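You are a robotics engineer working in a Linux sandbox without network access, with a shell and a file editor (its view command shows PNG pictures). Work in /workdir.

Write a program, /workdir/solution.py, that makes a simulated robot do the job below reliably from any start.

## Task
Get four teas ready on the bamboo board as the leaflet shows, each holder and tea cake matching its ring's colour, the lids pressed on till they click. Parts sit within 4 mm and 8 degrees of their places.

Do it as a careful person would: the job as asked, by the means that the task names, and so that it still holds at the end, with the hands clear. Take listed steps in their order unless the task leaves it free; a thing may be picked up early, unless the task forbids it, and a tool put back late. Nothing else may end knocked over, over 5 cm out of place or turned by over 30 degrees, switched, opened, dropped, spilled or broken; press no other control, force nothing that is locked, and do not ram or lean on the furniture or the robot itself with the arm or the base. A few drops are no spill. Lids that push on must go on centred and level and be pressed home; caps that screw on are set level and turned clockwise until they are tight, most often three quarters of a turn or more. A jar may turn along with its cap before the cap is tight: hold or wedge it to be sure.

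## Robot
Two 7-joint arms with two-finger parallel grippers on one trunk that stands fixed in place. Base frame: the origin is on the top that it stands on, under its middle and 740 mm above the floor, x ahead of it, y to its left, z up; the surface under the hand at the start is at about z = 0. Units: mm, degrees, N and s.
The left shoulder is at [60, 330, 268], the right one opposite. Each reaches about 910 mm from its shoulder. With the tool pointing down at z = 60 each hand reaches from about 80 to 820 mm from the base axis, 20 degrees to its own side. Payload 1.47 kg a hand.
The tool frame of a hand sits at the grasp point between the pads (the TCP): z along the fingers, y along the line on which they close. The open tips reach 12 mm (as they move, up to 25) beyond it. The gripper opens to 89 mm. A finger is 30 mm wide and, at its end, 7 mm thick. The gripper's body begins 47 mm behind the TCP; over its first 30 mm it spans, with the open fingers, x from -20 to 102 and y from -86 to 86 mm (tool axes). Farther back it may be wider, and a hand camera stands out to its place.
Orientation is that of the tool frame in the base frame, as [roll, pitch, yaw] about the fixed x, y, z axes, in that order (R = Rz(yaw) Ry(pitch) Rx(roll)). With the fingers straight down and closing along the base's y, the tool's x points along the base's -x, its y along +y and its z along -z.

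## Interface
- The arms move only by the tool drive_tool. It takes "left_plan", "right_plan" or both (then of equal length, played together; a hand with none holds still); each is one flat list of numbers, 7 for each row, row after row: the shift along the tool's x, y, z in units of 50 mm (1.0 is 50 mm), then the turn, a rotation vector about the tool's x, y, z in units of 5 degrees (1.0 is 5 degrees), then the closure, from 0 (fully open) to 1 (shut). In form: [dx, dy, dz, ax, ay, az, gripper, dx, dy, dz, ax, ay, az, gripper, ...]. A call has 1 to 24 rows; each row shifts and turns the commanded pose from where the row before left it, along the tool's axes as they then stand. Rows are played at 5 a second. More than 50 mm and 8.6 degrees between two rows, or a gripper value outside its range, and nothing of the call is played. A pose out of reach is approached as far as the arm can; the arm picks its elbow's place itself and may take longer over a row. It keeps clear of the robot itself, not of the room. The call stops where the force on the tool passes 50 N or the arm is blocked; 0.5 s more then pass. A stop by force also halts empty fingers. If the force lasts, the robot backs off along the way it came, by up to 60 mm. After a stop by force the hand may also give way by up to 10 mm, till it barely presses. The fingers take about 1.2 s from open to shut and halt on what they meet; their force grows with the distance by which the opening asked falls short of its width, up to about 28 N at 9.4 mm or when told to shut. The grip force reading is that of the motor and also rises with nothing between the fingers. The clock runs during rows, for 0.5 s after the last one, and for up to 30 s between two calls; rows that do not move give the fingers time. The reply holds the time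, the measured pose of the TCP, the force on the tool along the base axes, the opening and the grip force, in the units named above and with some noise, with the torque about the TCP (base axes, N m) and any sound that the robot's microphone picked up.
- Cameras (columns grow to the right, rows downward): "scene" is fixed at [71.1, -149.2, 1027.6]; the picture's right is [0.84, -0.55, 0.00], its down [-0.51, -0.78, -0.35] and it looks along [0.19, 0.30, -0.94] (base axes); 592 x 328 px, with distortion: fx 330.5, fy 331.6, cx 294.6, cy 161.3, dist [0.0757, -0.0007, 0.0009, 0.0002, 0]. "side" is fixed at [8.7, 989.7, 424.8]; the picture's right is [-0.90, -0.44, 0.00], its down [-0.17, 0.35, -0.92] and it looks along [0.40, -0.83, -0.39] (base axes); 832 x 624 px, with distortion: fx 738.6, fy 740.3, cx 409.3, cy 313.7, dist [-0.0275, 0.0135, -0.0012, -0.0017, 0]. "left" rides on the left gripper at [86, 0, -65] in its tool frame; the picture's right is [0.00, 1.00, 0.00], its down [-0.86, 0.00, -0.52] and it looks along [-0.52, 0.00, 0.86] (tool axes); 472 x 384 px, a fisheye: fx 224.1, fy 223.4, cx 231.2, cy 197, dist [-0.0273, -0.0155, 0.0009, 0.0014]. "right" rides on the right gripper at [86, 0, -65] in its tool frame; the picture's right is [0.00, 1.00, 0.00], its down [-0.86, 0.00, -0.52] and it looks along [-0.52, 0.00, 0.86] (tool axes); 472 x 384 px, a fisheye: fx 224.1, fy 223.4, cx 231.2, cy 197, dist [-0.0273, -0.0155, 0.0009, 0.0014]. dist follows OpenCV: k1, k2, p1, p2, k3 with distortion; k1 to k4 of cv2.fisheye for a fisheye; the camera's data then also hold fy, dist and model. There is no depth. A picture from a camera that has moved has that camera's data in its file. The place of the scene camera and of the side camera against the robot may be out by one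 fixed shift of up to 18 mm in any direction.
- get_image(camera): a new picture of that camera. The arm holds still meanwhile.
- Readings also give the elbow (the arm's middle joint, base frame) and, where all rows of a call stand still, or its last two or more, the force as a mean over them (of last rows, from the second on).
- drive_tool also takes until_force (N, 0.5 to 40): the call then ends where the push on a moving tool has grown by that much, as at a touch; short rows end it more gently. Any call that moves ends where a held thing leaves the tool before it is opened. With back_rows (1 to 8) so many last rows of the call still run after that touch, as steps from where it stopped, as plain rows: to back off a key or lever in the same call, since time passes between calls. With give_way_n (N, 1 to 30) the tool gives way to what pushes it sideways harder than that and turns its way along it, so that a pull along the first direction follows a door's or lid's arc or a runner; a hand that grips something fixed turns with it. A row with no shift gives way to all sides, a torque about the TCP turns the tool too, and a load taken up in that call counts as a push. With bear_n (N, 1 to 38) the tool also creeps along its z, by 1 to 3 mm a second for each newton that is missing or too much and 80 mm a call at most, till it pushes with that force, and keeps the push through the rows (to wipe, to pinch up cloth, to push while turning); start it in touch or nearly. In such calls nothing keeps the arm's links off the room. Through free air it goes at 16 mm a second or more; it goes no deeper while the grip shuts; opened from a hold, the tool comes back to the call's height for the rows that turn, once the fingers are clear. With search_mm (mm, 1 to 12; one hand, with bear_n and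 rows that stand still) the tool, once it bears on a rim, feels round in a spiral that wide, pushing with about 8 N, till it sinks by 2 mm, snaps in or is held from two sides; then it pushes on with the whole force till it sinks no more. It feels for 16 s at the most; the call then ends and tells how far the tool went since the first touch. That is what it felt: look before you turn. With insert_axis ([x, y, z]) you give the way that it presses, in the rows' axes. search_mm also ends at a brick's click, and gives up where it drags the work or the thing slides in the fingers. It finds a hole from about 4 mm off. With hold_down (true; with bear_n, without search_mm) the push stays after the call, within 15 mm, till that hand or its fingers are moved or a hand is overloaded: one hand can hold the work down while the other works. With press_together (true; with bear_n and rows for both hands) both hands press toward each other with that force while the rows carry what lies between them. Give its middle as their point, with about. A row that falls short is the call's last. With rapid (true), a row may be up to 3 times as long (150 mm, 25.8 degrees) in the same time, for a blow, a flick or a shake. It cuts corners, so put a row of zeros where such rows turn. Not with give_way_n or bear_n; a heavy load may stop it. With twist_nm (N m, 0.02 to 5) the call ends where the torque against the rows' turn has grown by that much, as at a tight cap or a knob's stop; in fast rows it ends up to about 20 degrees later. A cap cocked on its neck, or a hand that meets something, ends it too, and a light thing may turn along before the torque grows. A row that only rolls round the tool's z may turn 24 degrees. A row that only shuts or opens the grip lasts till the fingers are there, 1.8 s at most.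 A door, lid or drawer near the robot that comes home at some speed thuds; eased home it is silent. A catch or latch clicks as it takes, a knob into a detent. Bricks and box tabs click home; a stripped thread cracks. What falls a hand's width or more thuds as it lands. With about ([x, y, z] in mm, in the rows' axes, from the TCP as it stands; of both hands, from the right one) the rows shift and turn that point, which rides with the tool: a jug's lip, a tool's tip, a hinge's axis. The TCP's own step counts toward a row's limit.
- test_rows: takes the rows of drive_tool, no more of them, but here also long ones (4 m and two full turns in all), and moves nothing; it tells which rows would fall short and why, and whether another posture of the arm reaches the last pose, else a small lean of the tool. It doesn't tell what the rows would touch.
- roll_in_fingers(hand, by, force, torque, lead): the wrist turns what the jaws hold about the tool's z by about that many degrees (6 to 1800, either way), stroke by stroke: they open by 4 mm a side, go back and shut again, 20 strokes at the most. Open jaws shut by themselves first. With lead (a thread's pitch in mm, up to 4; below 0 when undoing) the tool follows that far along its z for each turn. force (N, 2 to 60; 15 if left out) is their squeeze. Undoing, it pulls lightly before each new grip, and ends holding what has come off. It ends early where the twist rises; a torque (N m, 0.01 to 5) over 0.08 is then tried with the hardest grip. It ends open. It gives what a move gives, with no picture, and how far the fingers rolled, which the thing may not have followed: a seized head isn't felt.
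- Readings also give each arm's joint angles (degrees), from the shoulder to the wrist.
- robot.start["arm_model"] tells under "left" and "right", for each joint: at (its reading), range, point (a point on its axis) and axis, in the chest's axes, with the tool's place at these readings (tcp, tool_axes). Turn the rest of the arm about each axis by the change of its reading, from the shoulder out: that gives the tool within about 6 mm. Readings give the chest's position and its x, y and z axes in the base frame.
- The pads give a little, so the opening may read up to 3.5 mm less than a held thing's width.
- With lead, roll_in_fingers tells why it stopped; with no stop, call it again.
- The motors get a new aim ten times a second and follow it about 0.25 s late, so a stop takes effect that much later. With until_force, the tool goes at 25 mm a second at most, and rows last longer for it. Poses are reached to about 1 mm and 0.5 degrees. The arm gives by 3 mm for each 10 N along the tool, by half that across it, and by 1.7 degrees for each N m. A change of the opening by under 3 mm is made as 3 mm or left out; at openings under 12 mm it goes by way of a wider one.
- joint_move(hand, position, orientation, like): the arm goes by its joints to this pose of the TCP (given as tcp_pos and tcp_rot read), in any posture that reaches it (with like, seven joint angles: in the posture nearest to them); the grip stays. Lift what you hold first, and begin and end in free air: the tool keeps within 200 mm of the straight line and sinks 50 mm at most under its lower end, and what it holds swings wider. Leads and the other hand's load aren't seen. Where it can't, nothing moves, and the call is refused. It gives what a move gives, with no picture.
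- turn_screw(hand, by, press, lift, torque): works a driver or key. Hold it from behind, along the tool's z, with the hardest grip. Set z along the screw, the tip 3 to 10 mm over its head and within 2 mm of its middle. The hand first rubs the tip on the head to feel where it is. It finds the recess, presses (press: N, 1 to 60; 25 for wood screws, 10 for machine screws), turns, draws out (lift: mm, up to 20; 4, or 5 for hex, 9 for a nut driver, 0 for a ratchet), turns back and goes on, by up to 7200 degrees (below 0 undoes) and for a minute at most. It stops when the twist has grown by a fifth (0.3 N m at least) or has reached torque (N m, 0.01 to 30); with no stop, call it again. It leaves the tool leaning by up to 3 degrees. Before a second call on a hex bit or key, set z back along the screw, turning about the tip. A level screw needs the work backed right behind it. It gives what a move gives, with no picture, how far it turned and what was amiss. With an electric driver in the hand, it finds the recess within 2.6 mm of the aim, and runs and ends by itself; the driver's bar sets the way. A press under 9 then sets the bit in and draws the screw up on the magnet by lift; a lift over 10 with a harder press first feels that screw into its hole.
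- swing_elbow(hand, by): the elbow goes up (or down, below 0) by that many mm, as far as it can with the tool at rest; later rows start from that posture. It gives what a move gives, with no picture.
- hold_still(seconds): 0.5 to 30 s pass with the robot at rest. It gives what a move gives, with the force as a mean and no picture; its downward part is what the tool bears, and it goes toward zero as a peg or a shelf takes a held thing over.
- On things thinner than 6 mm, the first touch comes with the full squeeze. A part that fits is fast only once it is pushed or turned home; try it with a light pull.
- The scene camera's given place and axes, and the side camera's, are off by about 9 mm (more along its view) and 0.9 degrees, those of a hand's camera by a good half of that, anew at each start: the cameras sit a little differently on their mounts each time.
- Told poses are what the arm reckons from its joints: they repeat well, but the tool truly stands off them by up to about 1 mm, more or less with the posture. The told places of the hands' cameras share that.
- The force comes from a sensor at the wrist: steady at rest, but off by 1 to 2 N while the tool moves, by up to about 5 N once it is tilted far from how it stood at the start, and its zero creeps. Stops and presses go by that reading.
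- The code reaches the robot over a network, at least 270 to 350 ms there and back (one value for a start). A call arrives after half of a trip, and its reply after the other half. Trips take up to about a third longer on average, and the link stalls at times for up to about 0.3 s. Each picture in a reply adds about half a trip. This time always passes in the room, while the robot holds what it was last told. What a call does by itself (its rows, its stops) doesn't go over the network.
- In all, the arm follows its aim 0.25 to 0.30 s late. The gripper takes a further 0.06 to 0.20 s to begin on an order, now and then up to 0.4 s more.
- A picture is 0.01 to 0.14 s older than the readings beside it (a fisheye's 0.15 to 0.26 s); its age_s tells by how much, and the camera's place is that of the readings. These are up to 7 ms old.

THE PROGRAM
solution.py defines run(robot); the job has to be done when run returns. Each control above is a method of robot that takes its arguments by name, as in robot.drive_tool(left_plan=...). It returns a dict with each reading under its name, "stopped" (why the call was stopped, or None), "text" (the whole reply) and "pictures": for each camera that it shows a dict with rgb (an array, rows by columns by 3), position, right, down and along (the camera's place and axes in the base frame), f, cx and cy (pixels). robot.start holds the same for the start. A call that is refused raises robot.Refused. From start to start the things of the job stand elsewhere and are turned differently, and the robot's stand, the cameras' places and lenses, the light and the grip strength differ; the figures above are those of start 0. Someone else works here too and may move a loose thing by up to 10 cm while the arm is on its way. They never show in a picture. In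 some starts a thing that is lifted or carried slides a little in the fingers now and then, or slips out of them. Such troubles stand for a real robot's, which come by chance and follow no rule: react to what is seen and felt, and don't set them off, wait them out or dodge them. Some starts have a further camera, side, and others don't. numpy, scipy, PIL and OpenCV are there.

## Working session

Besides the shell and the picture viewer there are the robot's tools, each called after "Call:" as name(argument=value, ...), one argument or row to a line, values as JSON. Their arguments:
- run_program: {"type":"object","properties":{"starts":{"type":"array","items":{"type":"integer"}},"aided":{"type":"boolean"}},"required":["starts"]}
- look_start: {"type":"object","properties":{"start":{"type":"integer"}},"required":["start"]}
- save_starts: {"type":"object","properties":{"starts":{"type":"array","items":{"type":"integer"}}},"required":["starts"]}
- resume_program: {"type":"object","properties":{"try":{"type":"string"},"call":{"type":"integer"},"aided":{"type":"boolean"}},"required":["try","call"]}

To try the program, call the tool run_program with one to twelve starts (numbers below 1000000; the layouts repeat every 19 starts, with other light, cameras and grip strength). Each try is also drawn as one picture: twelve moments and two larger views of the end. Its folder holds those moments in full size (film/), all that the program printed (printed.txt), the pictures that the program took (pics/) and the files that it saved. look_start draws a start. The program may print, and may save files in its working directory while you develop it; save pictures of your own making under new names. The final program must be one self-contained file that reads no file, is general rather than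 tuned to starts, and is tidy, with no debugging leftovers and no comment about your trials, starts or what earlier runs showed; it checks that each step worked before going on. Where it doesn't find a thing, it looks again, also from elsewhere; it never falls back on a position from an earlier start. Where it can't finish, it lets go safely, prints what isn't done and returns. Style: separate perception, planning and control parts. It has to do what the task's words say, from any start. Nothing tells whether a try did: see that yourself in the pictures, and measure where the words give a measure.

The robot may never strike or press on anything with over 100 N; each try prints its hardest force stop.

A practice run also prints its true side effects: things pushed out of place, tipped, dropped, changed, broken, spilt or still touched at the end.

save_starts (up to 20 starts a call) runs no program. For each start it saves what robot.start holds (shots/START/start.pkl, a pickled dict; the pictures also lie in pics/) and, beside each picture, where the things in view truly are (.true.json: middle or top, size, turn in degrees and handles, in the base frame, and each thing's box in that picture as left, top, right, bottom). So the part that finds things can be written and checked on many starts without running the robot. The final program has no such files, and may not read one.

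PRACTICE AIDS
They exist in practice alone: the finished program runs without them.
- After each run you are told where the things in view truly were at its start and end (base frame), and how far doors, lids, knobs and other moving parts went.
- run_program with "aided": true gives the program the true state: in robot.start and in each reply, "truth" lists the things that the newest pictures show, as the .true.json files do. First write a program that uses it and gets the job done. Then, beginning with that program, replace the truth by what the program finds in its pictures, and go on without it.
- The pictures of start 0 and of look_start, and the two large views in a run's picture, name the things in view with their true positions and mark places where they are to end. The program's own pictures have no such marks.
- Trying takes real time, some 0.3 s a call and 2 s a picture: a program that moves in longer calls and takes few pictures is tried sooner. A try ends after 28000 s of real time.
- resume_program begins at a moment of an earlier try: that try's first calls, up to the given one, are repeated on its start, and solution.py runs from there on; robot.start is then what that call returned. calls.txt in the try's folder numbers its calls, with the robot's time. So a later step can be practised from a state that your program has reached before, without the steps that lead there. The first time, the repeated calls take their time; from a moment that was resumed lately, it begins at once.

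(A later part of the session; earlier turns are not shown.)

```bash
cd /workdir; for r in runs/016_*; do echo "== $r"; grep -n "SLID\|MOVED\|SETBACK\|thud\|crack" $r/log.txt | cut -c1-170 | head -24; done
```

```text
== runs/016_start0
143:      SLID yellow cup holder [-2.4 -0.3  0.8] tilt 1 at [310.0, 75.0, 125.0] t 234.2
309:      SLID white guest cup [ 0.6 -0.5 -2.4] tilt 0 at [310.0, 199.0, 50.0] t 442.7
390:      MOVED white guest cup [205. 197.  49.] tilt 1 by 3
391:      SLID red tea cake [-0.7 -0.1 38.4] tilt 1 at [204.0, 197.0, 28.0] t 542.7
404:      MOVED red cup holder [207. 184.  29.] tilt 0 by 3
450:      SLID yellow tea cake [-0.4  0.8 37.1] tilt 1 at [309.0, 88.0, 28.0] t 618.2
473:      MOVED white guest cup [310.  85.  49.] tilt 0 by 3
474:      MOVED yellow tea cake [309.  84.  27.] tilt 0 by 4
536:      SLID blue tea cake [-0.7 -0.4 39.7] tilt 1 at [206.0, 85.0, 28.0] t 751.8
578:      SLID green tea cake [ 0.6  0.  40.1] tilt 1 at [310.0, 200.0, 28.0] t 800.3
591:      MOVED green tea cake [310. 197.  27.] tilt 0 by 3
629:      SLID white cup lid [ 0.4 -0.3  0.5] tilt 4 at [311.0, 86.0, 107.0] t 862.9
636:      SLID white cup lid [-0.1 -0.1 -0.4] tilt 1 at [311.0, 86.0, 92.0] t 868.5
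667:      SLID white cup lid [  0.2   0.3 100.9] tilt 0 at [311.0, 86.0, 91.0] t 912.7
672:      SLID white cup lid [ 61.3 401.1 -17.9] tilt 0 at [311.0, 86.0, 91.0] t 917.1
678:      SLID white cup lid [-76.8   1.8   9.7] tilt 0 at [311.0, 86.0, 91.0] t 920.1
680:      SLID white cup lid [ -2.2  -0.4 -22.4] tilt 0 at [311.0, 86.0, 91.0] t 921.9
686:      SLID white cup lid [-0.9  0.  -7.9] tilt 0 at [311.0, 86.0, 91.0] t 925.2
688:      SLID white cup lid [-1.1  0.6 -5.2] tilt 0 at [311.0, 86.0, 91.0] t 927.7
693:      MOVED white guest cup [206.  85.  48.] tilt 1 by 4
696:      SLID white cup lid [-1.6  0.1 -1.7] tilt 0 at [311.0, 86.0, 91.0] t 935.8
698:      MOVED blue cup holder [206.  71.  29.] tilt 0 by 3
700:      SLID white cup lid [ 2.   0.  -1.1] tilt 0 at [311.0, 86.0, 91.0] t 939.2
732:      SLID white cup lid [-0.7 -0.1  0.5] tilt 6 at [309.0, 198.0, 129.0] t 982.7
== runs/016_start12
368:      SLID red tea cake [-0.3 -0.4  4.2] tilt 1 at [194.0, 154.0, 128.0] t 565.4
383:      SLID red tea cake [ 0.5  0.3 41.3] tilt 0 at [243.0, 95.0, 28.0] t 578.8
396:      MOVED red tea cake [242.  98.  27.] tilt 0 by 3
442:      SLID yellow tea cake [ 0.1 -0.7 38.5] tilt 0 at [348.0, -14.0, 28.0] t 657.1
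455:      MOVED yellow tea cake [344. -14.  27.] tilt 0 by 4
466:      MOVED white guest cup [344. -15.  49.] tilt 0 by 3
508:      SLID blue tea cake [ 0.2  0.1 40.8] tilt 0 at [243.0, -14.0, 28.0] t 757.5
550:      SLID green tea cake [ 0.5  1.2 40.2] tilt 1 at [347.0, 97.0, 28.0] t 807.4
588:      SLID white cup lid [-0.3 -0.1 -0. ] tilt 6 at [345.0, -14.0, 107.0] t 850.7
596:      SLID white cup lid [-0.4  0.   0.6] tilt 3 at [344.0, -14.0, 93.0] t 858.6
605:      SLID white cup lid [-0.6  0.5 -0.3] tilt 0 at [344.0, -15.0, 91.0] t 870.7
628:      SLID white cup lid [ -0.1   0.4 100.6] tilt 0 at [344.0, -15.0, 91.0] t 904.3
633:      SLID white cup lid [136.4 399.7   1.6] tilt 0 at [344.0, -15.0, 91.0] t 908.9
639:      SLID white cup lid [-75.1   1.    0.1] tilt 0 at [344.0, -15.0, 91.0] t 912.1
641:      SLID white cup lid [ -0.4   0.1 -26. ] tilt 0 at [344.0, -15.0, 91.0] t 914.2
647:      SLID white cup lid [-0.7  0.7 -7.6] tilt 0 at [344.0, -15.0, 91.0] t 917.8
649:      SLID white cup lid [ 0.1 -0.  -3.1] tilt 0 at [344.0, -15.0, 91.0] t 919.8
652:      MOVED blue cup holder [244. -27.  29.] tilt 0 by 3
== runs/016_start16
231:      SLID white guest cup [ 0.1 -0.1 -2.2] tilt 0 at [318.0, -21.0, 49.0] t 367.5
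308:      SLID white guest cup [ 0.3 -0.3 -3.5] tilt 0 at [317.0, 92.0, 49.0] t 471.1
389:      SLID red tea cake [-1.  -0.6 39.9] tilt 0 at [212.0, 92.0, 28.0] t 570.1
431:      SLID yellow tea cake [-0.2  0.5 40.1] tilt 0 at [317.0, -20.0, 28.0] t 619.0
475:      SLID blue tea cake [-0.6 -0.6 40.3] tilt 0 at [213.0, -24.0, 28.0] t 678.9
517:      SLID green tea cake [-1.8  7.4 39.7] tilt 1 at [322.0, 85.0, 28.0] t 727.6
530:      MOVED green tea cake [318.  89.  27.] tilt 0 by 6
582:      MOVED white guest cup [319. -20.  48.] tilt 0 by 3
609:      SLID white cup lid [  0.9   0.1 101. ] tilt 0 at [318.0, -21.0, 91.0] t 856.6
614:      SLID white cup lid [159.8 409.7  -0.2] tilt 0 at [318.0, -21.0, 91.0] t 861.0
620:      SLID white cup lid [-74.3  -0.7  -0.6] tilt 0 at [318.0, -21.0, 91.0] t 864.2
622:      SLID white cup lid [  0.2   0.1 -25.5] tilt 0 at [318.0, -21.0, 91.0] t 866.2
628:      SLID white cup lid [ 0.3 -0.1 -8.6] tilt 0 at [318.0, -21.0, 91.0] t 869.7
630:      SLID white cup lid [-1.3  0.3 -2.6] tilt 0 at [318.0, -21.0, 91.0] t 871.7
== runs/016_start18
100:      SLID blue cup holder [ 2.  -1.1  0. ] tilt 0 at [247.0, 208.0, 126.0] t 175.6
393:      SLID red tea cake [-0.3 -1.  40. ] tilt 1 at [240.0, 200.0, 28.0] t 563.4
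435:      SLID yellow tea cake [ 1.9  3.5 40.2] tilt 0 at [339.0, 78.0, 28.0] t 613.5
448:      MOVED yellow tea cake [342.  83.  27.] tilt 0 by 6
489:      SLID blue tea cake [-0.8 -0.1 39.5] tilt 0 at [237.0, 86.0, 28.0] t 692.5
531:      SLID green tea cake [-0.6 -0.3 39.8] tilt 0 at [345.0, 195.0, 28.0] t 741.3
600:      SLID white cup lid [ -0.4   0.5 101. ] tilt 0 at [344.0, 83.0, 91.0] t 828.0
605:      SLID white cup lid [ 22.6 391.8  -0.9] tilt 0 at [344.0, 83.0, 91.0] t 832.5
611:      SLID white cup lid [-71.5   1.7  -7.8] tilt 0 at [344.0, 83.0, 91.0] t 835.5
613:      SLID white cup lid [ -2.6  -0.4 -23.1] tilt 0 at [344.0, 83.0, 91.0] t 837.4
619:      SLID white cup lid [-0.8  0.2 -8.2] tilt 0 at [344.0, 83.0, 91.0] t 840.9
621:      SLID white cup lid [-0.6  0.  -4.9] tilt 0 at [344.0, 83.0, 91.0] t 843.4
627:      MOVED white guest cup [237.  87.  48.] tilt 1 by 3
628:      SLID white cup lid [-1.4  0.2 -1.7] tilt 0 at [344.0, 83.0, 91.0] t 850.0
632:      SLID white cup lid [ 1.8 -0.5 -1.5] tilt 0 at [344.0, 83.0, 91.0] t 854.9
663:      SLID white cup lid [-0.9 -1.1  1. ] tilt 5 at [343.0, 195.0, 128.0] t 898.8
675:      SLID white cup lid [ 0.8  0.  -0.5] tilt 2 at [345.0, 193.0, 92.0] t 911.5
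681:      MOVED green cup holder [344. 183.  29.] tilt 0 by 3
683:      MOVED white guest cup [343. 196.  49.] tilt 0 by 3
684:      SLID white cup lid [-1.4  2.1  0.3] tilt 0 at [343.0, 196.0, 91.0] t 921.6
715:      SLID white cup lid [-0.5 -0.6 -0.2] tilt 6 at [239.0, 200.0, 130.0] t 963.9
723:      SLID white cup lid [ 0.4 -0.7  0.6] tilt 2 at [241.0, 199.0, 95.0] t 971.3
735:      SLID white cup lid [-2.   0.6 -1.3] tilt 0 at [239.0, 201.0, 91.0] t 987.9
== runs/016_start2
127:      MOVED yellow cup holder [ 233. -228.   25.] tilt 0 by 48
131:   SETBACK in take the yellow holder is not where it was
147:   SETBACK in take the yellow holder is not where it was
173:      SLID yellow cup holder [-1.6  1.8 -0.3] tilt 0 at [349.0, -29.0, 126.0] t 312.3
214:      SLID red cup holder [ 0.4  2.2 -0.6] tilt 0 at [245.0, 86.0, 125.0] t 369.5
305:      SLID white guest cup [ 0.1 -1.1 -2.2] tilt 0 at [243.0, -15.0, 49.0] t 486.6
327:      drive left 5  [452.1, 265.5, 86.0] F [-0.1, -0.5, 0.3] gap 56.0 1.3 t 522.9 stopped in row 2 (left hand): the held thing left the tool; the commanded pose is no
328:   SETBACK in take the left arm stopped: stopped in row 2 (left hand): the held thing left the tool; the commanded pose is now the measured one
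368:   SETBACK in take the left arm stopped: stopped in row 2 (left hand): the held thing left the tool; the commanded pose is now the measured one
380:      SLID white guest cup [ 0.  -0.3  1.3] tilt 3 at [243.0, 97.0, 138.0] t 585.4
390:      SLID white guest cup [-1.2 -0.5  0.7] tilt 0 at [242.0, 98.0, 49.0] t 599.4
430:      SLID red tea cake [ 1.   1.2 39.3] tilt 0 at [242.0, 96.0, 28.0] t 646.1
473:      SLID yellow tea cake [ 0.2 -0.6 40.4] tilt 1 at [348.0, -16.0, 28.0] t 697.3
518:      SLID blue tea cake [ 0.6 -1.5 39.8] tilt 0 at [243.0, -14.0, 28.0] t 758.6
561:      SLID green tea cake [ 2.5 -7.6 40.2] tilt 1 at [344.0, 102.0, 28.0] t 810.1
574:      MOVED green tea cake [349.  96.  27.] tilt 0 by 8
611:      SLID white cup lid [-1.7 -1.7 -0.3] tilt 0 at [395.0, -74.0, 130.0] t 889.4
653:      SLID white cup lid [  0.4   0.  100.6] tilt 0 at [348.0, -16.0, 91.0] t 943.6
658:      SLID white cup lid [131.2 413.7   1. ] tilt 0 at [348.0, -16.0, 91.0] t 948.0
664:      SLID white cup lid [-75.3   0.1  -0.4] tilt 0 at [348.0, -16.0, 91.0] t 951.2
666:      SLID white cup lid [  0.5   0.1 -25.8] tilt 0 at [348.0, -16.0, 91.0] t 953.3
672:      SLID white cup lid [-0.  -0.5 -8.1] tilt 0 at [348.0, -16.0, 91.0] t 956.8
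674:      SLID white cup lid [ 0.   0.6 -3.6] tilt 0 at [348.0, -16.0, 91.0] t 958.9
720:      MOVED green tea cake [347.  93.  27.] tilt 0 by 4
== runs/016_start3
213:      SLID white guest cup [-48.4  30.6  92.5] tilt 85 at [299.0, -145.0, 43.0] t 364.7
214:   SETBACK in carry the right arm stopped: stopped in row 11 (right hand): the held thing left the tool; the commanded pose is now the measured one
217:      SLID white guest cup [ 2.5 38.8  3.1] tilt 87 at [326.0, -173.0, 40.0] t 366.3
344:      SLID white guest cup [-1.  -0.4 -2.3] tilt 0 at [347.0, -65.0, 49.0] t 590.3
616:   SETBACK in approach a cup is not to be seen
678:   SETBACK in approach a cup is not to be seen
740:   SETBACK in approach a cup is not to be seen
802:   SETBACK in approach a cup is not to be seen
867:   SETBACK in approach a cup is not to be seen
931:   SETBACK in approach a cup is not to be seen
997:   SETBACK in approach a cup is not to be seen
1064:   SETBACK in approach a cup is not to be seen
1133:   SETBACK in approach a cup is not to be seen
== runs/016_start5
52:   SETBACK in take the left arm fell short
222:      drive right 3  [452.7, -185.6, 76.7] F [0.5, -0.2, 0.7] gap 55.6 2.4 t 365.5 stopped in row 3 (right hand): the held thing left the tool; the commanded pose is 
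242:      SLID white guest cup [ 0.6  0.2 -5.3] tilt 0 at [348.0, -14.0, 49.0] t 389.0
264:      MOVED white guest cup [ 448. -334.   41.] tilt 0 by 4
283:      SLID white guest cup [-0.6  0.2 -2.4] tilt 0 at [243.0, -23.0, 50.0] t 440.7
325:      SLID white guest cup [ 0.2 -0.2 -2.4] tilt 0 at [244.0, -21.0, 49.0] t 488.5
452:   SETBACK in drop_cake the cake does not leave the fingers
453:   SETBACK in set_down the cake does not leave the fingers
457:      MOVED white guest cup [237.  92.  64.] tilt 0 by 12
459:      MOVED white guest cup [237.  92. 113.] tilt 0 by 19
462:      MOVED white guest cup [191. 149. 113.] tilt 1 by 40
467:   SETBACK in carry the place for the red cake is not where it was
473:      MOVED white guest cup [299.  21. 223.] tilt 0 by 105
481:   SETBACK in carry the place for the red cake is not where it was
489:      MOVED white guest cup [386. 340. 114.] tilt 1 by 102
491:      MOVED white guest cup [384. 340.  42.] tilt 0 by 72
493:      MOVED white guest cup [384. 340.  57.] tilt 0 by 15
494:      MOVED red tea cake [384. 339.  74.] tilt 1 by 16
497:      MOVED white guest cup [300.  98. 116.] tilt 1 by 32
498:      MOVED green cup holder [345.  83.  31.] tilt 9 by 3
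499:      MOVED white guest cup [347.  91.  54.] tilt 17 by 9
500:      MOVED red tea cake [300.  97. 132.] tilt 1 by 63
504:      MOVED white guest cup [320.  63. 116.] tilt 1 by 40
505:      MOVED green cup holder [349.  82.  34.] tilt 21 by 5
== runs/016_start7
391:      SLID red tea cake [ 0.1 -0.8 40.6] tilt 0 at [238.0, 105.0, 28.0] t 595.1
434:      MOVED white guest cup [338. -12.  49.] tilt 0 by 3
435:      SLID yellow tea cake [ 0.3 -0.2 38.4] tilt 0 at [338.0, -12.0, 28.0] t 647.3
478:      SLID blue tea cake [-0.3 -0.5 39.8] tilt 0 at [234.0, -7.0, 28.0] t 707.1
520:      SLID green tea cake [ 0.2  0.9 40.1] tilt 0 at [342.0, 99.0, 28.0] t 758.1
591:      SLID white cup lid [  0.2   0.6 100.9] tilt 0 at [338.0, -12.0, 91.0] t 852.1
596:      SLID white cup lid [153.6 406.4   0.3] tilt 0 at [338.0, -12.0, 91.0] t 856.7
602:      SLID white cup lid [-75.4  -0.2  -0.5] tilt 0 at [338.0, -12.0, 91.0] t 859.7
604:      SLID white cup lid [ -0.4   0.4 -25.8] tilt 0 at [338.0, -12.0, 91.0] t 861.8
610:      SLID white cup lid [ 0.2  0.6 -7.5] tilt 0 at [338.0, -12.0, 91.0] t 865.4
612:      SLID white cup lid [-0.5  0.3 -2.7] tilt 0 at [338.0, -12.0, 91.0] t 867.5
710:      MOVED red cup holder [239.  92.  29.] tilt 0 by 3
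```

```bash
cd /workdir && sed -n '316,345p;362,372p' runs/016_start2/log.txt | cut -c1-200; echo; sed -n '214,245p' runs/016_start5/log.txt | cut -c1-200;  echo; sed -n '425,460p' runs/016_start5/log.txt | cut -c1-200; grep -h "crack\|heard" runs/016*/log.txt | head
```

```text
take t=506.2
      drive left 8 {'until_force': 4} [450.5, 265.7, 111.7] F [0.2, -0.6, 1.0] gap 84.0 0.1 t 511.0  
      drive left 3  [450.6, 265.5, 111.9] F [0.4, -0.3, 0.9] gap 84.0 0.0 t 512.7  
      drive left 4  [452.1, 265.0, 111.1] F [-0.2, -0.8, 0.7] gap 84.0 0.1 t 514.4  
      pic 64 [452.1, 265.0, 111.1] [ 0.6  0.6 -0.9]
    close white cup [452.1 265.2   4. ] turn 0 tilt 0.0 match 0.87 err [ 0.1  0.2 -0.1] tilt 0
      drive left 7 {'until_force': 4} [451.8, 265.6, 76.4] F [0.2, -0.7, 0.7] gap 84.0 0.0 t 517.5  
      drive left 3  [451.9, 265.6, 76.6] F [-0.1, -0.7, 0.7] gap 84.0 0.1 t 519.0  
      pic 65 [451.9, 265.6, 76.6] [ 0.9  0.4 -0.6]
    close white cup [451.9 265.    4. ] turn 0 tilt 0.0 match 0.78 err [-0.1  0.  -0.1] tilt 0
      drive left 3  [453.0, 265.0, 77.6] F [-0.5, -0.1, 3.8] gap 54.0 16.5 t 522.0  
      drive left 5  [452.1, 265.5, 86.0] F [-0.1, -0.5, 0.3] gap 56.0 1.3 t 522.9 stopped in row 2 (left hand): the held thing left the tool; the commanded pose is now the measured one crack
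   SETBACK in take the left arm stopped: stopped in row 2 (left hand): the held thing left the tool; the commanded pose is now the measured one
recover t=522.9
      drive left 3  [452.0, 265.4, 85.7] F [-0.2, -0.5, 0.3] gap 56.0 1.7 t 524.4  
      drive left 5  [451.7, 265.2, 100.9] F [-0.2, -0.7, 0.4] gap 56.0 1.6 t 526.3  
      drive left 8  [452.3, 265.5, 172.2] F [-0.3, -0.5, 0.3] gap 56.0 1.1 t 528.8  
carry t=528.8
      drive left 11  [314.8, 121.4, 172.5] F [0.0, -0.4, 0.4] gap 56.0 1.8 t 531.9  
      pic 66 [314.8, 121.4, 172.5] [ 1.   0.5 -0.6]
    hold [ 0.3 -0.  72.6] white cup [314.9 120.8  99.9] turn -40 tilt 0.1 match 0.71 err [-1.1 -0.1 -1.2] tilt 1
    board True [294.9  40.2  18. ] -90.2
    refit True green holder [346.9  95.2   8. ] turn -88 tilt 0.0 match 0.82 err [ 0.3  0.2 -0. ] tilt 0 dturn 0.1
      drive left 5  [346.7, 96.0, 172.2] F [-0.2, -0.5, 0.5] gap 56.0 1.5 t 534.9  
      drive left 9 {'until_force': 4} [346.4, 95.8, 130.2] F [0.0, -0.5, 0.2] gap 56.0 2.2 t 537.6  
      drive left 3  [346.4, 95.7, 130.3] F [-0.1, -0.5, 0.6] gap 56.0 1.8 t 539.1  
      pic 67 [346.4, 95.7, 130.3] [ 0.8  0.5 -0.7]
    hold [ 0.3 -0.  72.6] white cup [346.5  95.1  57.7] turn -40 tilt 0.1 match 0.91 err [-0.5  0.2 -1.4] tilt 1
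set_down t=539.1
      drive left 14 {'until_force': 4} [346.7, 95.8, 87.6] F [0.0, -0.7, 0.8] gap 56.0 1.2 t 543.4  
      drive left 7 {'until_force': 4} [452.7, 414.6, 76.5] F [-0.3, -0.1, 0.2] gap 84.0 0.1 t 566.2  
      drive left 3  [452.6, 415.1, 76.9] F [-0.3, -0.6, 0.3] gap 84.0 0.0 t 567.7  
      pic 71 [452.6, 415.1, 76.9] [ 0.7  0.4 -0.4]
    close white cup [451.7 415.    4. ] turn 0 tilt 0.0 match 0.77 err [-0.3 -0.  -0.1] tilt 0
      drive left 3  [452.2, 414.6, 77.6] F [0.1, -0.3, 1.9] gap 55.7 5.1 t 571.2  
      drive left 5  [452.6, 415.5, 84.6] F [-0.1, -0.5, 0.5] gap 60.4 12.5 t 572.2 stopped in row 2 (left hand): the held thing left the tool; the commanded pose is now the measured one 
   SETBACK in take the left arm stopped: stopped in row 2 (left hand): the held thing left the tool; the commanded pose is now the measured one
recover t=572.2
      drive left 3  [452.7, 415.5, 85.0] F [-0.4, -0.9, 1.6] gap 55.7 3.2 t 573.6  
      drive left 5  [452.2, 414.6, 99.5] F [-0.1, -0.7, 0.3] gap 55.7 3.6 t 575.5  
      drive left 8  [452.5, 415.5, 173.2] F [0.1, -0.1, 0.3] gap 55.7 2.8 t 578.0  

      pic 45 [451.3, -185.9, 110.8] [-0.6 -0.1  0.2]
    close white cup [ 451.3 -185.1    4. ] turn 0 tilt 0.0 match 0.94 err [-0.7 -0.1 -0.1] tilt 0
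      drive right 7 {'until_force': 4} [450.8, -186.2, 76.0] F [0.7, -0.3, 0.3] gap 84.0 0.0 t 357.4  
      drive right 3  [450.9, -186.1, 76.3] F [0.7, -0.3, 0.2] gap 84.0 0.1 t 358.9  
      drive right 4  [451.7, -185.8, 76.1] F [0.8, -0.1, 0.1] gap 84.0 0.0 t 360.5  
      pic 46 [451.7, -185.8, 76.1] [-0.2 -0.1  0.1]
    close white cup [ 451.  -185.1    4. ] turn 0 tilt 0.0 match 0.82 err [-1.  -0.1 -0.1] tilt 0
      drive right 3  [452.7, -185.6, 77.6] F [0.6, 0.0, 1.3] gap 55.1 6.6 t 364.4 stopped in row 3 (right hand): the held thing left the tool; the commanded pose is now the measured one 
      drive right 3  [452.7, -185.6, 76.7] F [0.5, -0.2, 0.7] gap 55.6 2.4 t 365.5 stopped in row 3 (right hand): the held thing left the tool; the commanded pose is now the measured one crack
      drive right 3  [452.8, -185.5, 76.8] F [0.6, -0.2, -0.1] gap 55.1 1.7 t 367.0  
      drive right 5  [452.5, -185.5, 92.1] F [0.8, -0.4, 0.1] gap 55.1 1.7 t 368.9  
      drive right 7  [452.5, -185.8, 172.9] F [0.8, -0.5, -0.1] gap 55.1 1.5 t 371.1  
      pic 47 [452.5, -185.8, 172.9] [-0.4 -0.  -0.4]
    hold [-0.2  0.  72.1] white cup [ 452.4 -185.9  100.8] turn 40 tilt 0.1 match 0.88 err [-0.5 -0.9  0.7] tilt 0
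carry t=371.1
      drive right 11  [320.4, -45.9, 171.9] F [0.9, -0.1, -0.1] gap 55.1 1.6 t 374.8  
      pic 48 [320.4, -45.9, 171.9] [-0.5 -0.3  0.2]
    hold [-0.2  0.  72.1] white cup [320.4 -46.   99.8] turn 50 tilt 0.0 match 0.90 err [-0.6 -1.   0.7] tilt 0
    board True [292.6  38.3  18. ] -86.9
    refit True yellow holder [347.3 -14.3   8. ] turn -88 tilt 0.0 match 0.97 err [-0.2 -0.3 -0. ] tilt 0 dturn 0.1
      drive right 5  [346.6, -14.4, 172.1] F [0.6, -0.4, 0.3] gap 55.1 1.6 t 377.8  
      drive right 9 {'until_force': 4} [346.8, -14.6, 129.1] F [0.9, -0.1, 0.2] gap 55.1 1.8 t 380.5  
      drive right 3  [346.8, -14.5, 129.5] F [1.0, 0.0, 0.0] gap 55.1 1.7 t 381.9  
      pic 49 [346.8, -14.5, 129.5] [-0.3 -0.1  0. ]
    hold [-0.2  0.  72.1] white cup [346.8 -14.6  57.4] turn 50 tilt 0.0 match 0.94 err [-0.2 -0.6  0.3] tilt 0
set_down t=381.9
      drive right 14 {'until_force': 4} [346.5, -14.5, 86.9] F [0.7, -0.2, 0.2] gap 55.1 1.5 t 386.2  
      drive right 7 {'until_force': 3} [347.0, -14.9, 79.8] F [0.9, -0.1, 0.9] gap 55.1 2.0 t 389.0 stopped in row 7 (right hand): the force on the tool changed by as much as was asked; the commanded 
      SLID white guest cup [ 0.6  0.2 -5.3] tilt 0 at [348.0, -14.0, 49.0] t 389.0
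      drive right 3  [347.0, -14.9, 79.8] F [0.8, -0.1, 0.2] gap 84.0 0.0 t 391.1  
  seen_in_place cup yellow t=393.3
      pic 50 [321.8, -44.3, 150.4] [-0.2 -0.3 -0.2]

    close red cake [380.5 339.4   4. ] turn 0 tilt 0.0 match 0.92 err [ 0.5 -0.6 -0.2] tilt 0
      drive left 3  [380.4, 340.3, 31.7] F [-0.4, 0.0, -0.2] gap 26.5 17.6 t 625.4  
      drive left 5  [380.1, 340.3, 46.8] F [-0.1, -0.3, -0.5] gap 26.5 18.0 t 627.2  
      drive left 8  [380.0, 340.6, 149.9] F [-0.1, 0.2, -0.3] gap 26.5 18.2 t 629.7  
      pic 82 [380.0, 340.6, 149.9] [-0.5  1.1 -0.8]
    hold [ 0.1  0.  27.7] red cake [380.1 340.5 122.2] turn -0 tilt 0.0 match 0.95 err [ 0.1 -0.5 -0. ] tilt 0
carry t=629.7
      drive left 12  [188.3, 150.2, 149.5] F [0.0, 0.1, -0.4] gap 26.5 18.2 t 633.5  
      pic 83 [188.3, 150.2, 149.5] [-0.2  1.3 -0.7]
    hold [ 0.1  0.  27.7] red cake [188.3 150.1 121.8] turn -50 tilt 0.2 match 0.99 err [ 0.3  0.1 -0.4] tilt 0
    board True [292.1  38.1  18. ] -87.0
    refit True white cup [237.6  92.7  12. ] turn -50 tilt 0.0 match 0.68 err [ 0.6  0.7 -0.1] tilt 0
      drive left 6  [236.9, 92.1, 149.1] F [-0.3, -0.1, -0.2] gap 26.5 18.2 t 636.6  
      drive left 6 {'until_force': 4} [236.6, 91.9, 123.2] F [-0.2, 0.3, -0.3] gap 26.5 18.3 t 638.8  
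      drive left 3  [236.8, 91.8, 123.5] F [0.0, 0.2, -0.5] gap 26.5 18.8 t 640.2  
      pic 84 [236.8, 91.8, 123.5] [-0.2  1.2 -0.6]
    hold [ 0.1  0.  27.7] red cake [236.8  91.7  95.8] turn -50 tilt 0.2 match 0.96 err [-0.2 -0.3 -0.4] tilt 0
set_down t=640.2
      drive left 12 {'until_force': 4} [236.0, 91.9, 90.0] F [0.2, -0.2, -0.1] gap 26.5 18.2 t 644.1  
      drive left 3 {'until_force': 2} [236.4, 92.4, 85.6] F [0.0, -0.3, -0.3] gap 26.5 18.6 t 645.5  
  drop_cake t=645.5
      drive left 3  [236.4, 92.3, 85.8] F [0.3, -0.3, 0.4] gap 28.9 0.0 t 647.4  
      drive left 3  [236.2, 92.4, 85.6] F [0.2, 0.1, -0.3] gap 26.5 17.3 t 649.2  
      drive left 3  [236.3, 92.3, 85.9] F [0.1, -0.3, 1.0] gap 29.9 0.0 t 651.3  
      drive left 3  [236.1, 92.5, 85.7] F [0.3, 0.0, 0.1] gap 26.5 16.7 t 653.1  
      drive left 3  [236.1, 92.5, 86.0] F [0.3, -0.3, 1.3] gap 32.0 0.0 t 659.4  
      drive left 3  [236.0, 92.6, 85.8] F [-0.1, 0.3, 0.0] gap 26.5 16.4 t 661.3  
   SETBACK in drop_cake the cake does not leave the fingers
   SETBACK in set_down the cake does not leave the fingers
recover t=661.3
      drive left 3  [235.9, 92.6, 85.8] F [0.3, -0.2, 0.1] gap 26.5 16.7 t 662.7  
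      drive left 5  [236.5, 92.4, 101.0] F [0.3, 0.0, -0.1] gap 26.5 16.7 t 664.6  
      MOVED white guest cup [237.  92.  64.] tilt 0 by 12
      drive left 7  [236.5, 92.4, 150.3] F [0.1, 0.2, -0.5] gap 26.5 16.0 t 666.9  
      MOVED white guest cup [237.  92. 113.] tilt 0 by 19
carry t=666.9
      drive left 5  [452.1, 265.5, 86.0] F [-0.1, -0.5, 0.3] gap 56.0 1.3 t 522.9 stopped in row 2 (left hand): the held thing left the tool; the commanded pose is now the measured one crack
      drive right 3  [452.7, -185.6, 76.7] F [0.5, -0.2, 0.7] gap 55.6 2.4 t 365.5 stopped in row 3 (right hand): the held thing left the tool; the commanded pose is now the measured one crack
```

```bash
cd /workdir && sed -n '196,222p' runs/016_start3/log.txt | cut -c1-200; echo;  sed -n '116,160p' runs/016_start2/log.txt | cut -c1-200; echo; sed -n '44,60p' runs/016_start5/log.txt | cut -c1-200
```

```text
      pic 41 [454.3, -232.7, 150.4] [-0.6 -0.1 -0.2]
take t=341.0
      drive right 8 {'until_force': 4} [452.5, -235.5, 111.7] F [-0.2, 0.2, -0.1] gap 84.5 0.0 t 346.2  
      drive right 3  [452.5, -235.6, 111.7] F [-0.1, 0.2, -0.1] gap 84.5 0.0 t 347.7  
      pic 42 [452.5, -235.6, 111.7] [-0.5 -0.4  0. ]
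    close white cup [ 452.1 -235.3    4. ] turn 0 tilt 0.0 match 0.88 err [ 0.1 -0.3 -0.1] tilt 0
      drive right 7 {'until_force': 4} [452.1, -235.9, 76.5] F [-0.1, 0.4, 0.0] gap 84.5 0.1 t 350.9  
      drive right 3  [452.2, -235.9, 76.7] F [0.0, 0.3, -0.1] gap 84.5 0.0 t 352.5  
      pic 43 [452.2, -235.9, 76.7] [-0.6 -0.4  0.1]
    close white cup [ 452.2 -235.4    4. ] turn 0 tilt 0.0 match 0.74 err [ 0.2 -0.4 -0.1] tilt 0
      drive right 3  [453.1, -235.8, 77.6] F [0.0, 0.1, 2.4] gap 56.3 4.2 t 356.2  
      drive right 5  [452.7, -235.8, 92.0] F [0.0, 0.3, -0.3] gap 56.3 3.9 t 358.1  
      drive right 7  [452.4, -236.0, 173.3] F [0.1, 0.0, -0.1] gap 56.1 4.2 t 360.4  
      pic 44 [452.4, -236.0, 173.3] [-0.8 -0.4 -0.3]
    hold [ 0.4  0.  72.7] white cup [ 452.8 -236.2  100.6] turn 40 tilt 0.1 match 0.92 err [ 0.8 -0.1  1.5] tilt 0
carry t=360.4
      drive right 11  [315.9, -91.1, 172.4] F [-0.1, 0.1, -0.1] gap 54.3 0.1 t 364.7 stopped in row 11 (right hand): the held thing left the tool; the commanded pose is now the measured one 
      SLID white guest cup [-48.4  30.6  92.5] tilt 85 at [299.0, -145.0, 43.0] t 364.7
   SETBACK in carry the right arm stopped: stopped in row 11 (right hand): the held thing left the tool; the commanded pose is now the measured one
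recover t=364.7
      drive right 3  [315.9, -91.1, 172.4] F [-0.1, 0.2, -0.1] gap 54.3 0.0 t 366.3  
      SLID white guest cup [ 2.5 38.8  3.1] tilt 87 at [326.0, -173.0, 40.0] t 366.3
      pic 45 [315.9, -91.1, 172.4] [-0.5 -0.5 -0.3]
  look_in_seats white cup t=366.3
    seen_in_place cup green t=366.3
      pic 46 [316.5, 21.1, 150.4] [-0.5 -0.5  0. ]
    board True [296.   -9.4  18. ] -89.8

  seen_in_place holder green t=214.2
      pic 26 [347.3, 95.4, 150.1] [ 1.2  0.9 -0.6]
    board True [294.5  39.8  18. ] -90.3
    refit True green holder [346.7  94.8   8. ] turn -89 tilt 0.0 match 0.94 err [ 0.1 -0.2 -0. ] tilt 0 dturn -0.6
    placed green holder [346.7  94.8   8. ] turn -89 tilt 0.0 match 0.94 err [ 0.1 -0.2 -0. ] tilt 0 dturn -0.6 off ring [-0.  -0.7]
correct holder green t=216.8
approach holder t=216.8
    plan right yellow holder [ 228.9 -193.1    4. ] turn 75 tilt 0.0 match 0.96 err [ 1.  -1.5 -0. ] tilt 0 dturn 0.3 yellow turn -80 lean 0 -> 114
      pic 27 [228.6, -192.7, 147.7] [-0.4  0.3  0.2]
take t=230.9
      drive right 15 {'until_force': 4} [229.0, -193.4, 77.2] F [0.2, 0.6, 0.1] gap 78.1 0.0 t 237.5  
      MOVED yellow cup holder [ 233. -228.   25.] tilt 0 by 48
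      drive right 3  [229.1, -193.3, 77.5] F [0.1, 0.2, 0.2] gap 78.1 0.0 t 239.0  
      pic 28 [229.1, -193.3, 77.5] [-0.2  0.4 -0.1]
    close None
   SETBACK in take the yellow holder is not where it was
recover t=239.0
      drive right 3  [229.1, -193.4, 77.4] F [-0.1, 0.6, 0.3] gap 78.1 0.1 t 241.3  
      pic 29 [229.3, -193.9, 150.0] [-0.3  0.6  0.1]
approach holder t=245.5
    plan right yellow holder [ 230.7 -241.3    4. ] turn 75 tilt 0.0 match 0.85 err [ 1.2 -1.8 -0. ] tilt 0 dturn 2.0 yellow turn -80 lean 0 -> 115
      pic 30 [231.2, -241.7, 149.9] [-0.   0.6  0.2]
take t=252.2
      drive right 15 {'until_force': 4} [229.1, -242.2, 79.0] F [0.2, 0.8, 0.1] gap 78.1 0.1 t 259.7  
      drive right 3  [229.2, -242.3, 79.2] F [0.2, 0.7, 0.2] gap 78.1 0.0 t 261.2  
      pic 31 [229.2, -242.3, 79.2] [-0.2  0.4  0. ]
    close yellow holder [ 229.3 -239.6    4. ] turn 74 tilt 0.0 match 0.90 err [-0.2 -0.1 -0. ] tilt 0 dturn 0.6
      drive right 7 {'until_force': 4} [229.4, -241.6, 49.2] F [0.1, 0.5, -0.5] gap 78.1 0.0 t 264.2  
      drive right 3  [229.2, -241.7, 49.1] F [0.3, 0.1, -0.5] gap 78.1 0.1 t 265.7  
      pic 32 [229.2, -241.7, 49.1] [ 0.1  0.5 -0. ]
    close None
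   SETBACK in take the yellow holder is not where it was
recover t=265.7
      drive right 3  [229.2, -241.7, 49.1] F [0.2, 0.4, -0.3] gap 78.1 0.0 t 268.0  
      pic 33 [229.0, -241.6, 149.7] [ 0.2  0.4 -0.4]
  locate_board t=272.6
      pic 34 [301.5, 19.4, 259.1] [0.  0.7 0.1]
approach holder t=278.7
    plan right yellow holder [ 229.5 -239.1    4. ] turn 74 tilt 0.0 match 0.99 err [-0.   0.4 -0. ] tilt 0 dturn 1.3 yellow turn -80 lean 0 -> 116
      pic 35 [229.5, -239.8, 150.0] [-0.1  0.4 -0.5]
take t=284.2
      drive right 15 {'until_force': 4} [229.2, -239.6, 79.2] F [-0.4, 0.1, -0.1] gap 78.1 0.0 t 290.2  
      drive right 3  [229.3, -239.6, 79.4] F [-0.2, 0.6, -0.1] gap 78.1 0.1 t 291.7  
      pic 36 [229.3, -239.6, 79.4] [-0.   0.5  0.2]
    close yellow holder [ 229.  -238.9    4. ] turn 73 tilt 0.0 match 0.89 err [-0.5  0.6 -0. ] tilt 0 dturn 0.3

      pic 13 [43.2, 185.5, 152.7] [ 0.1  1.1 -0.4]
take t=104.5
      drive left 15 {'until_force': 4} [41.7, 186.6, 78.9] F [-0.4, -0.1, 0.0] gap 78.0 0.1 t 112.6  
      drive left 3  [41.8, 186.5, 79.1] F [-0.4, -0.2, -0.1] gap 78.0 0.0 t 114.0  
      pic 14 [41.8, 186.5, 79.1] [ 0.   1.2 -0.4]
    close green holder [ 41.2 187.4   0. ] turn -118 tilt 0.0 match 0.81 err [-0.4 -0.2 -0. ] tilt 0 dturn -0.4
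      drive left 7 {'until_force': 4} [41.3, 186.1, 78.0] F [-0.4, 0.2, 0.0] gap 78.0 0.0 t 116.2  
      drive left 3  [41.3, 186.2, 78.0] F [-0.3, -0.1, -0.1] gap 78.0 0.2 t 117.6  
   SETBACK in take the left arm fell short
recover t=117.6
      drive left 3  [41.3, 186.2, 78.0] F [-0.4, -0.2, -0.2] gap 78.0 0.0 t 119.1  
      pic 15 [41.4, 186.3, 149.4] [ 0.3  1.3 -0.5]
approach holder t=123.2
    plan left green holder [ 41.5 187.    0. ] turn -119 tilt 0.0 match 0.90 err [-0.1 -0.6 -0. ] tilt 0 dturn -0.6 green turn -100 lean 10 -> -68
      pic 16 [41.6, 186.2, 149.2] [-0.   0.9 -0.5]
take t=129.1
      drive left 15 {'until_force': 4} [41.4, 186.8, 77.0] F [-0.1, 0.1, -0.2] gap 78.0 0.0 t 136.3  
```

```bash
cd /workdir && for s in 0 2; do cut -c1-140 runs/015_start$s/log.txt | awk '/^asked/{printf "\n%s %s: ",$2,$4; next} {t=($0 ~ /left the|stopped/)?"!":""; c=($0~/crack/)?"CRACK":""; match($0,/rel \[[^]]*\]/); r=substr($0,RSTART,RLENGTH); n=split(r,a,/[][ ]+/); printf "%s/%s/%s%s%s ",$3,$4,a[n-1],t,c}'; echo; done; for r in runs/016_*; do echo $r; grep -A4 "close white cup" $r/log.txt | grep "gap [56]" | awk '{match($0,/F .* t /); printf "%s | ", substr($0,RSTART,RLENGTH-3)} NR%3==0{print ""}' | cut -c1-200; done | head -60
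```

```text
65 21: 65.1/0.0/-34.8 65.1/0.1/-34.7 65.1/0.9/-34.6 65.1/0.7/-34.6 65.1/0.2/-34.5 65.1/0.3/-34.5 65.1/0.8/-35.1 
63 21: 63.6/0.7/-35.4 64.9/5.6/-44.9! 63.1/0.8/-46.3 63.1/0.7/-46.4 63.1/0.7/-46.5 63.1/0.1/-46.1 63.1/0.8/-46.3 63.1/0.6/-45.6 
61 21: 61.2/1.2/-34.3 61.6/1.0/-34.6 61.6/1.3/-34.1 61.6/1.2/-34.6 61.6/0.9/-34.3 61.6/1.1/-34.9 61.6/1.8/-34.5 
58 21: 59.2/2.4/-35.4 59.2/2.2/-35.6 59.2/1.8/-35.5 59.2/2.1/-35.6 59.2/2.1/-35.5 59.2/2.2/-35. 59.2/2.2/-35.2 
55 21: 56.3/4.0/-36.2 56.3/3.0/-35.8 56.3/3.6/-35.9 56.3/3.1/-35.9 56.3/3.7/-36.6 56.3/3.1/-36.3 56.3/3.3/-36.4 
50 21: 52.8/6.4/-36.8 52.4/6.3/-36.9 52.4/5.3/-37.1 52.4/5.7/-36.6 52.4/5.4/-37.1 52.4/6.4/-36.4 52.4/5.7/-36.5 
65 12: 65.1/0.1/-44.3 65.1/0.1/-59.2 65.1/0.0/-84.3 65.1/0.1/-82.8 65.1/0.1/-83.6 65.1/0.1/-82.9 65.1/0.1/-83.4 
61 12: 62.0/1.5/-43.! 61.2/0.0/-58.5! 61.2/0.0/-58.4 61.2/0.0/-83. 61.2/0.0/-83.1 61.2/0.1/-83.2 61.2/0.1/-82.9 61.2/0.0/-83.4 
58 12: 58.7/1.5/-43.8 58.7/1.9/-43.6 58.7/1.1/-43.8 58.7/1.1/-43.9 58.7/1.4/-44. 58.7/1.4/-44.1 58.7/1.8/-43.1 
55 12: 56.1/3.5/-44.1 56.1/3.2/-43.9 56.1/3.0/-43.8 56.1/3.2/-43.8 56.1/3.0/-43.7 56.1/3.1/-44.2 56.1/3.0/-44.6 
61 21: 61.2/1.7/-34.7 61.6/1.6/-35.7 61.6/1.2/-35.2 61.2/0.8/-37. 61.6/1.4/-37.6 61.2/1.4/-38.5 61.2/0.8/-38.9 
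58 21: 59.2/2.1/-35.1 58.7/2.0/-34.3 59.2/0.1/-74.4! 59.2/0.1/-74.3 59.2/0.0/-74.3 59.2/0.0/-73.7 59.2/0.1/-74.4 59.2/0.0/-74.2 
55 21: 56.3/2.9/-35.9 56.3/2.8/-35.6 56.3/3.0/-35.8 56.3/3.4/-36.3 56.3/2.5/-35.5 56.3/2.6/-35.8 56.3/3.0/-35.3 
45 21: 48.4/8.9/-37.CRACK 48.0/6.7/-37. 48.0/7.6/-36.9 48.0/7.5/-37.8 48.0/7.3/-36.6 48.0/7.4/-37. 48.0/7.3/-37.3 

65 21: 65.2/1.1/-34.6! 64.8/1.1/-34.5 65.2/0.9/-34.1 65.2/0.5/-34.8 64.8/0.6/-34.3 64.8/0.8/-34.3 65.2/0.7/-34.7 
63 21: 63.3/0.7/-35.3 63.3/0.6/-35.5 63.3/0.5/-34.6 63.3/0.9/-34.7 63.3/1.1/-34.1 63.3/0.6/-34.3 63.3/1.0/-34.5 
61 21: 59.3/2.1/-34.9 59.3/2.3/-34.3 59.3/2.1/-35. 59.3/1.6/-34.8 59.3/1.3/-34.4 59.3/1.7/-34.6 59.3/2.0/-34.4 
58 21: 62.3/10.7/-34.8! 58.7/2.1/-35.7 58.7/2.2/-35.3 58.7/1.8/-34.9 58.7/1.8/-35.5 58.7/1.6/-34.9 58.7/2.4/-35.7 
55 21: 56.0/4.4/-36.1 56.0/3.8/-36.3 56.0/3.8/-36.5 56.0/3.6/-35.3 56.0/4.1/-35.6 56.0/3.0/-35.8 56.0/3.9/-35.8 
50 21: 51.7/5.6/-37.1 51.7/5.4/-37.2 51.7/5.5/-36.4 51.7/5.4/-36.5 51.7/6.3/-36.6 51.7/5.6/-36.7 51.7/5.7/-37.3 
65 12: 64.4/0.0/-43.9 64.4/0.0/-58.9 64.4/0.1/-83.8 64.4/0.1/-83.5 64.4/0.1/-83.3 64.4/0.0/-83.4 64.4/0.0/-83.1 
61 12: 61.2/1.9/-43.9 61.2/1.7/-44.8 61.2/1.5/-45.8! 61.2/1.0/-47.1 61.2/0.5/-47.7 61.2/1.4/-49.2 61.2/1.5/-50.4 61.2/1.4/-52.3 
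58 12: 58.3/2.2/-43.6 58.0/1.8/-44.1 58.0/1.5/-43.6 58.0/1.5/-43.5 58.0/1.7/-43.8 58.0/1.4/-43.9 58.0/1.4/-43.1 
55 12: 56.4/2.6/-44.1 56.0/2.8/-43.9 56.0/2.6/-43.5 56.0/2.9/-44.1 56.0/3.0/-44. 56.0/2.6/-43.7 56.0/2.4/-43.6 
61 21: 61.6/1.5/-34.6 61.2/1.4/-35.2 61.6/1.6/-37.6 61.6/1.2/-38.9 61.6/1.4/-41.2 61.6/0.7/-42.9 61.2/1.2/-45.4 
runs/016_start0
F [-0.3, 0.4, 1.0] gap 56.3 3.5 | F [-0.2, 0.4, -0.4] gap 56.3 3.8 | F [-0.1, 0.5, -0.4] gap 56.3 3.3 | 
F [0.1, 0.9, 2.0] gap 57.2 4.7 | F [-0.2, 0.4, -0.4] gap 57.2 4.0 | F [0.0, 0.4, -0.4] gap 57.2 3.8 | 
F [-0.1, 0.5, 2.3] gap 56.8 5.2 | F [-0.1, 0.5, -0.4] gap 56.8 5.3 | F [-0.1, 0.6, -0.1] gap 56.8 4.2 | 
F [-0.6, 0.3, 2.8] gap 56.1 4.2 | F [0.0, 0.6, -0.4] gap 56.1 3.4 | F [0.2, 0.8, -0.1] gap 56.1 3.3 | 
runs/016_start12
F [0.9, 0.0, 2.2] gap 56.4 3.8 | F [0.6, -0.1, 0.6] gap 56.4 3.5 | F [1.0, -0.5, 0.8] gap 55.6 3.7 | 
F [0.6, 0.0, 2.0] gap 56.0 4.0 | F [0.8, -0.4, 0.4] gap 56.0 4.0 | F [0.7, -0.6, 0.2] gap 56.0 3.7 | 
F [0.3, -0.2, 1.3] gap 56.4 4.1 | F [0.3, 0.0, 0.0] gap 56.4 3.3 | F [0.3, -0.1, 0.0] gap 56.4 3.3 | 
F [0.3, 0.1, 2.2] gap 56.0 4.4 | F [0.4, 0.1, -0.2] gap 56.0 4.3 | F [0.1, 0.0, 0.0] gap 56.0 4.1 | 
runs/016_start16
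F [0.2, 0.1, 1.9] gap 56.4 3.7 | F [-0.2, 0.1, -0.4] gap 56.4 3.5 | F [-0.1, 0.0, -0.4] gap 56.4 3.8 | 
F [-0.1, 0.2, 1.0] gap 56.4 3.3 | F [-0.3, 0.0, -0.6] gap 56.4 3.4 | F [-0.4, 0.1, -0.6] gap 56.4 3.2 | 
F [-0.5, -0.2, 3.1] gap 56.7 4.2 | F [-0.8, 0.1, 0.5] gap 56.7 3.4 | F [-0.7, -0.1, 0.4] gap 56.7 3.7 | 
F [-0.3, 0.5, 2.6] gap 56.4 3.8 | F [-0.8, 0.2, 0.6] gap 56.7 3.4 | F [-0.6, 0.2, 0.5] gap 56.7 3.1 | 
runs/016_start18
F [0.9, -0.1, 2.1] gap 56.5 4.3 | F [0.3, -0.4, 0.0] gap 56.5 3.8 | F [0.0, -0.2, 0.6] gap 56.5 4.2 | 
F [1.1, -0.3, 3.1] gap 56.9 4.9 | F [0.6, 0.0, 0.1] gap 56.5 5.3 | F [0.1, -0.2, -0.1] gap 56.5 4.3 | 
F [-0.7, -0.1, 3.6] gap 56.9 5.1 | F [-0.2, -0.4, 0.2] gap 56.9 4.5 | F [-0.2, -0.4, 0.1] gap 56.5 4.6 | 
F [0.1, -0.5, 1.9] gap 56.5 3.0 | F [0.0, -0.5, 0.2] gap 56.9 3.3 | F [-0.1, -0.4, 0.1] gap 56.9 3.1 | 
runs/016_start2
F [0.4, 0.8, 0.1] gap 56.4 2.7 | F [0.2, 0.4, -0.2] gap 56.4 4.0 | F [0.1, 0.5, -0.1] gap 56.4 3.9 | 
F [-0.5, 0.8, 2.1] gap 56.0 4.8 | F [0.0, 0.2, -0.3] gap 56.4 4.2 | F [-0.2, 0.7, 0.2] gap 56.4 3.8 | 
F [-0.5, -0.1, 3.8] gap 54.0 16.5 | F [-0.1, -0.5, 0.3] gap 56.0 1.3 | F [0.1, -0.3, 1.9] gap 55.7 5.1 | 
F [-0.1, -0.5, 0.5] gap 60.4 12.5 | 
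runs/016_start3
F [0.0, 0.1, 2.4] gap 56.3 4.2 | F [0.0, 0.3, -0.3] gap 56.3 3.9 | F [0.1, 0.0, -0.1] gap 56.1 4.2 | 
F [0.4, -0.2, 2.2] gap 56.3 4.5 | F [0.4, -0.3, -0.5] gap 56.3 3.8 | F [0.2, -0.2, -0.4] gap 56.3 3.6 | 
F [1.0, -0.6, 1.7] gap 56.1 4.0 | F [1.1, -0.9, -0.9] gap 56.1 4.4 | F [1.1, -1.3, -0.4] gap 56.1 4.3 | 
F [1.2, -1.1, 1.7] gap 56.3 4.1 | F [1.1, -0.8, -1.2] gap 56.3 3.4 | F [0.9, -1.0, -0.6] gap 56.3 3.8 | 
runs/016_start5
F [0.6, 0.0, 1.3] gap 55.1 6.6 | F [0.5, -0.2, 0.7] gap 55.6 2.4 | F [0.6, -0.2, -0.1] gap 55.1 1.7 | 
F [0.8, -0.4, 0.1] gap 55.1 1.7 | F [1.0, -0.4, -0.1] gap 61.9 8.0 | F [0.9, -0.5, -0.2] gap 55.1 2.9 | 
F [0.9, -0.1, -0.3] gap 55.1 2.9 | F [0.7, -0.1, 0.2] gap 58.8 9.3 | F [0.3, 0.0, 1.0] gap 59.3 11.7 | 
F [0.4, 0.1, 0.4] gap 55.6 2.1 | F [0.3, 0.2, -0.1] gap 55.6 2.5 | F [0.0, -0.1, 0.4] gap 59.3 11.2 | 
F [-0.3, 0.2, 0.8] gap 55.9 3.8 | F [-0.3, 0.0, -0.2] gap 55.9 3.7 | F [-0.2, 0.0, -0.5] gap 55.9 3.7 | 
F [0.0, 0.0, 0.2] gap 59.3 8.2 | F [-0.2, 0.1, 0.2] gap 60.8 6.5 | F [0.1, 0.1, 2.2] gap 53.6 4.0 | 
F [0.2, -0.1, -0.6] gap 53.6 3.7 | 
runs/016_start7
F [0.6, 0.2, 0.9] gap 56.0 3.8 | F [0.2, 0.3, -0.7] gap 56.0 3.6 | F [0.3, 0.3, -0.4] gap 56.0 3.9 | 
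F [0.3, 0.5, 0.2] gap 56.4 3.3 | F [0.6, 0.5, -0.9] gap 56.4 2.9 | F [0.5, 0.3, -0.5] gap 56.4 3.7 | 
F [0.0, 0.0, 1.7] gap 56.8 3.4 | F [0.4, 0.0, 0.0] gap 56.8 2.6 | F [0.4, 0.0, 0.0] gap 56.8 3.6 | 
F [0.2, 0.0, 1.6] gap 56.0 3.8 | F [0.2, 0.0, 0.3] gap 56.4 3.3 | F [0.0, 0.0, 0.1] gap 56.4 3.9 | 
```

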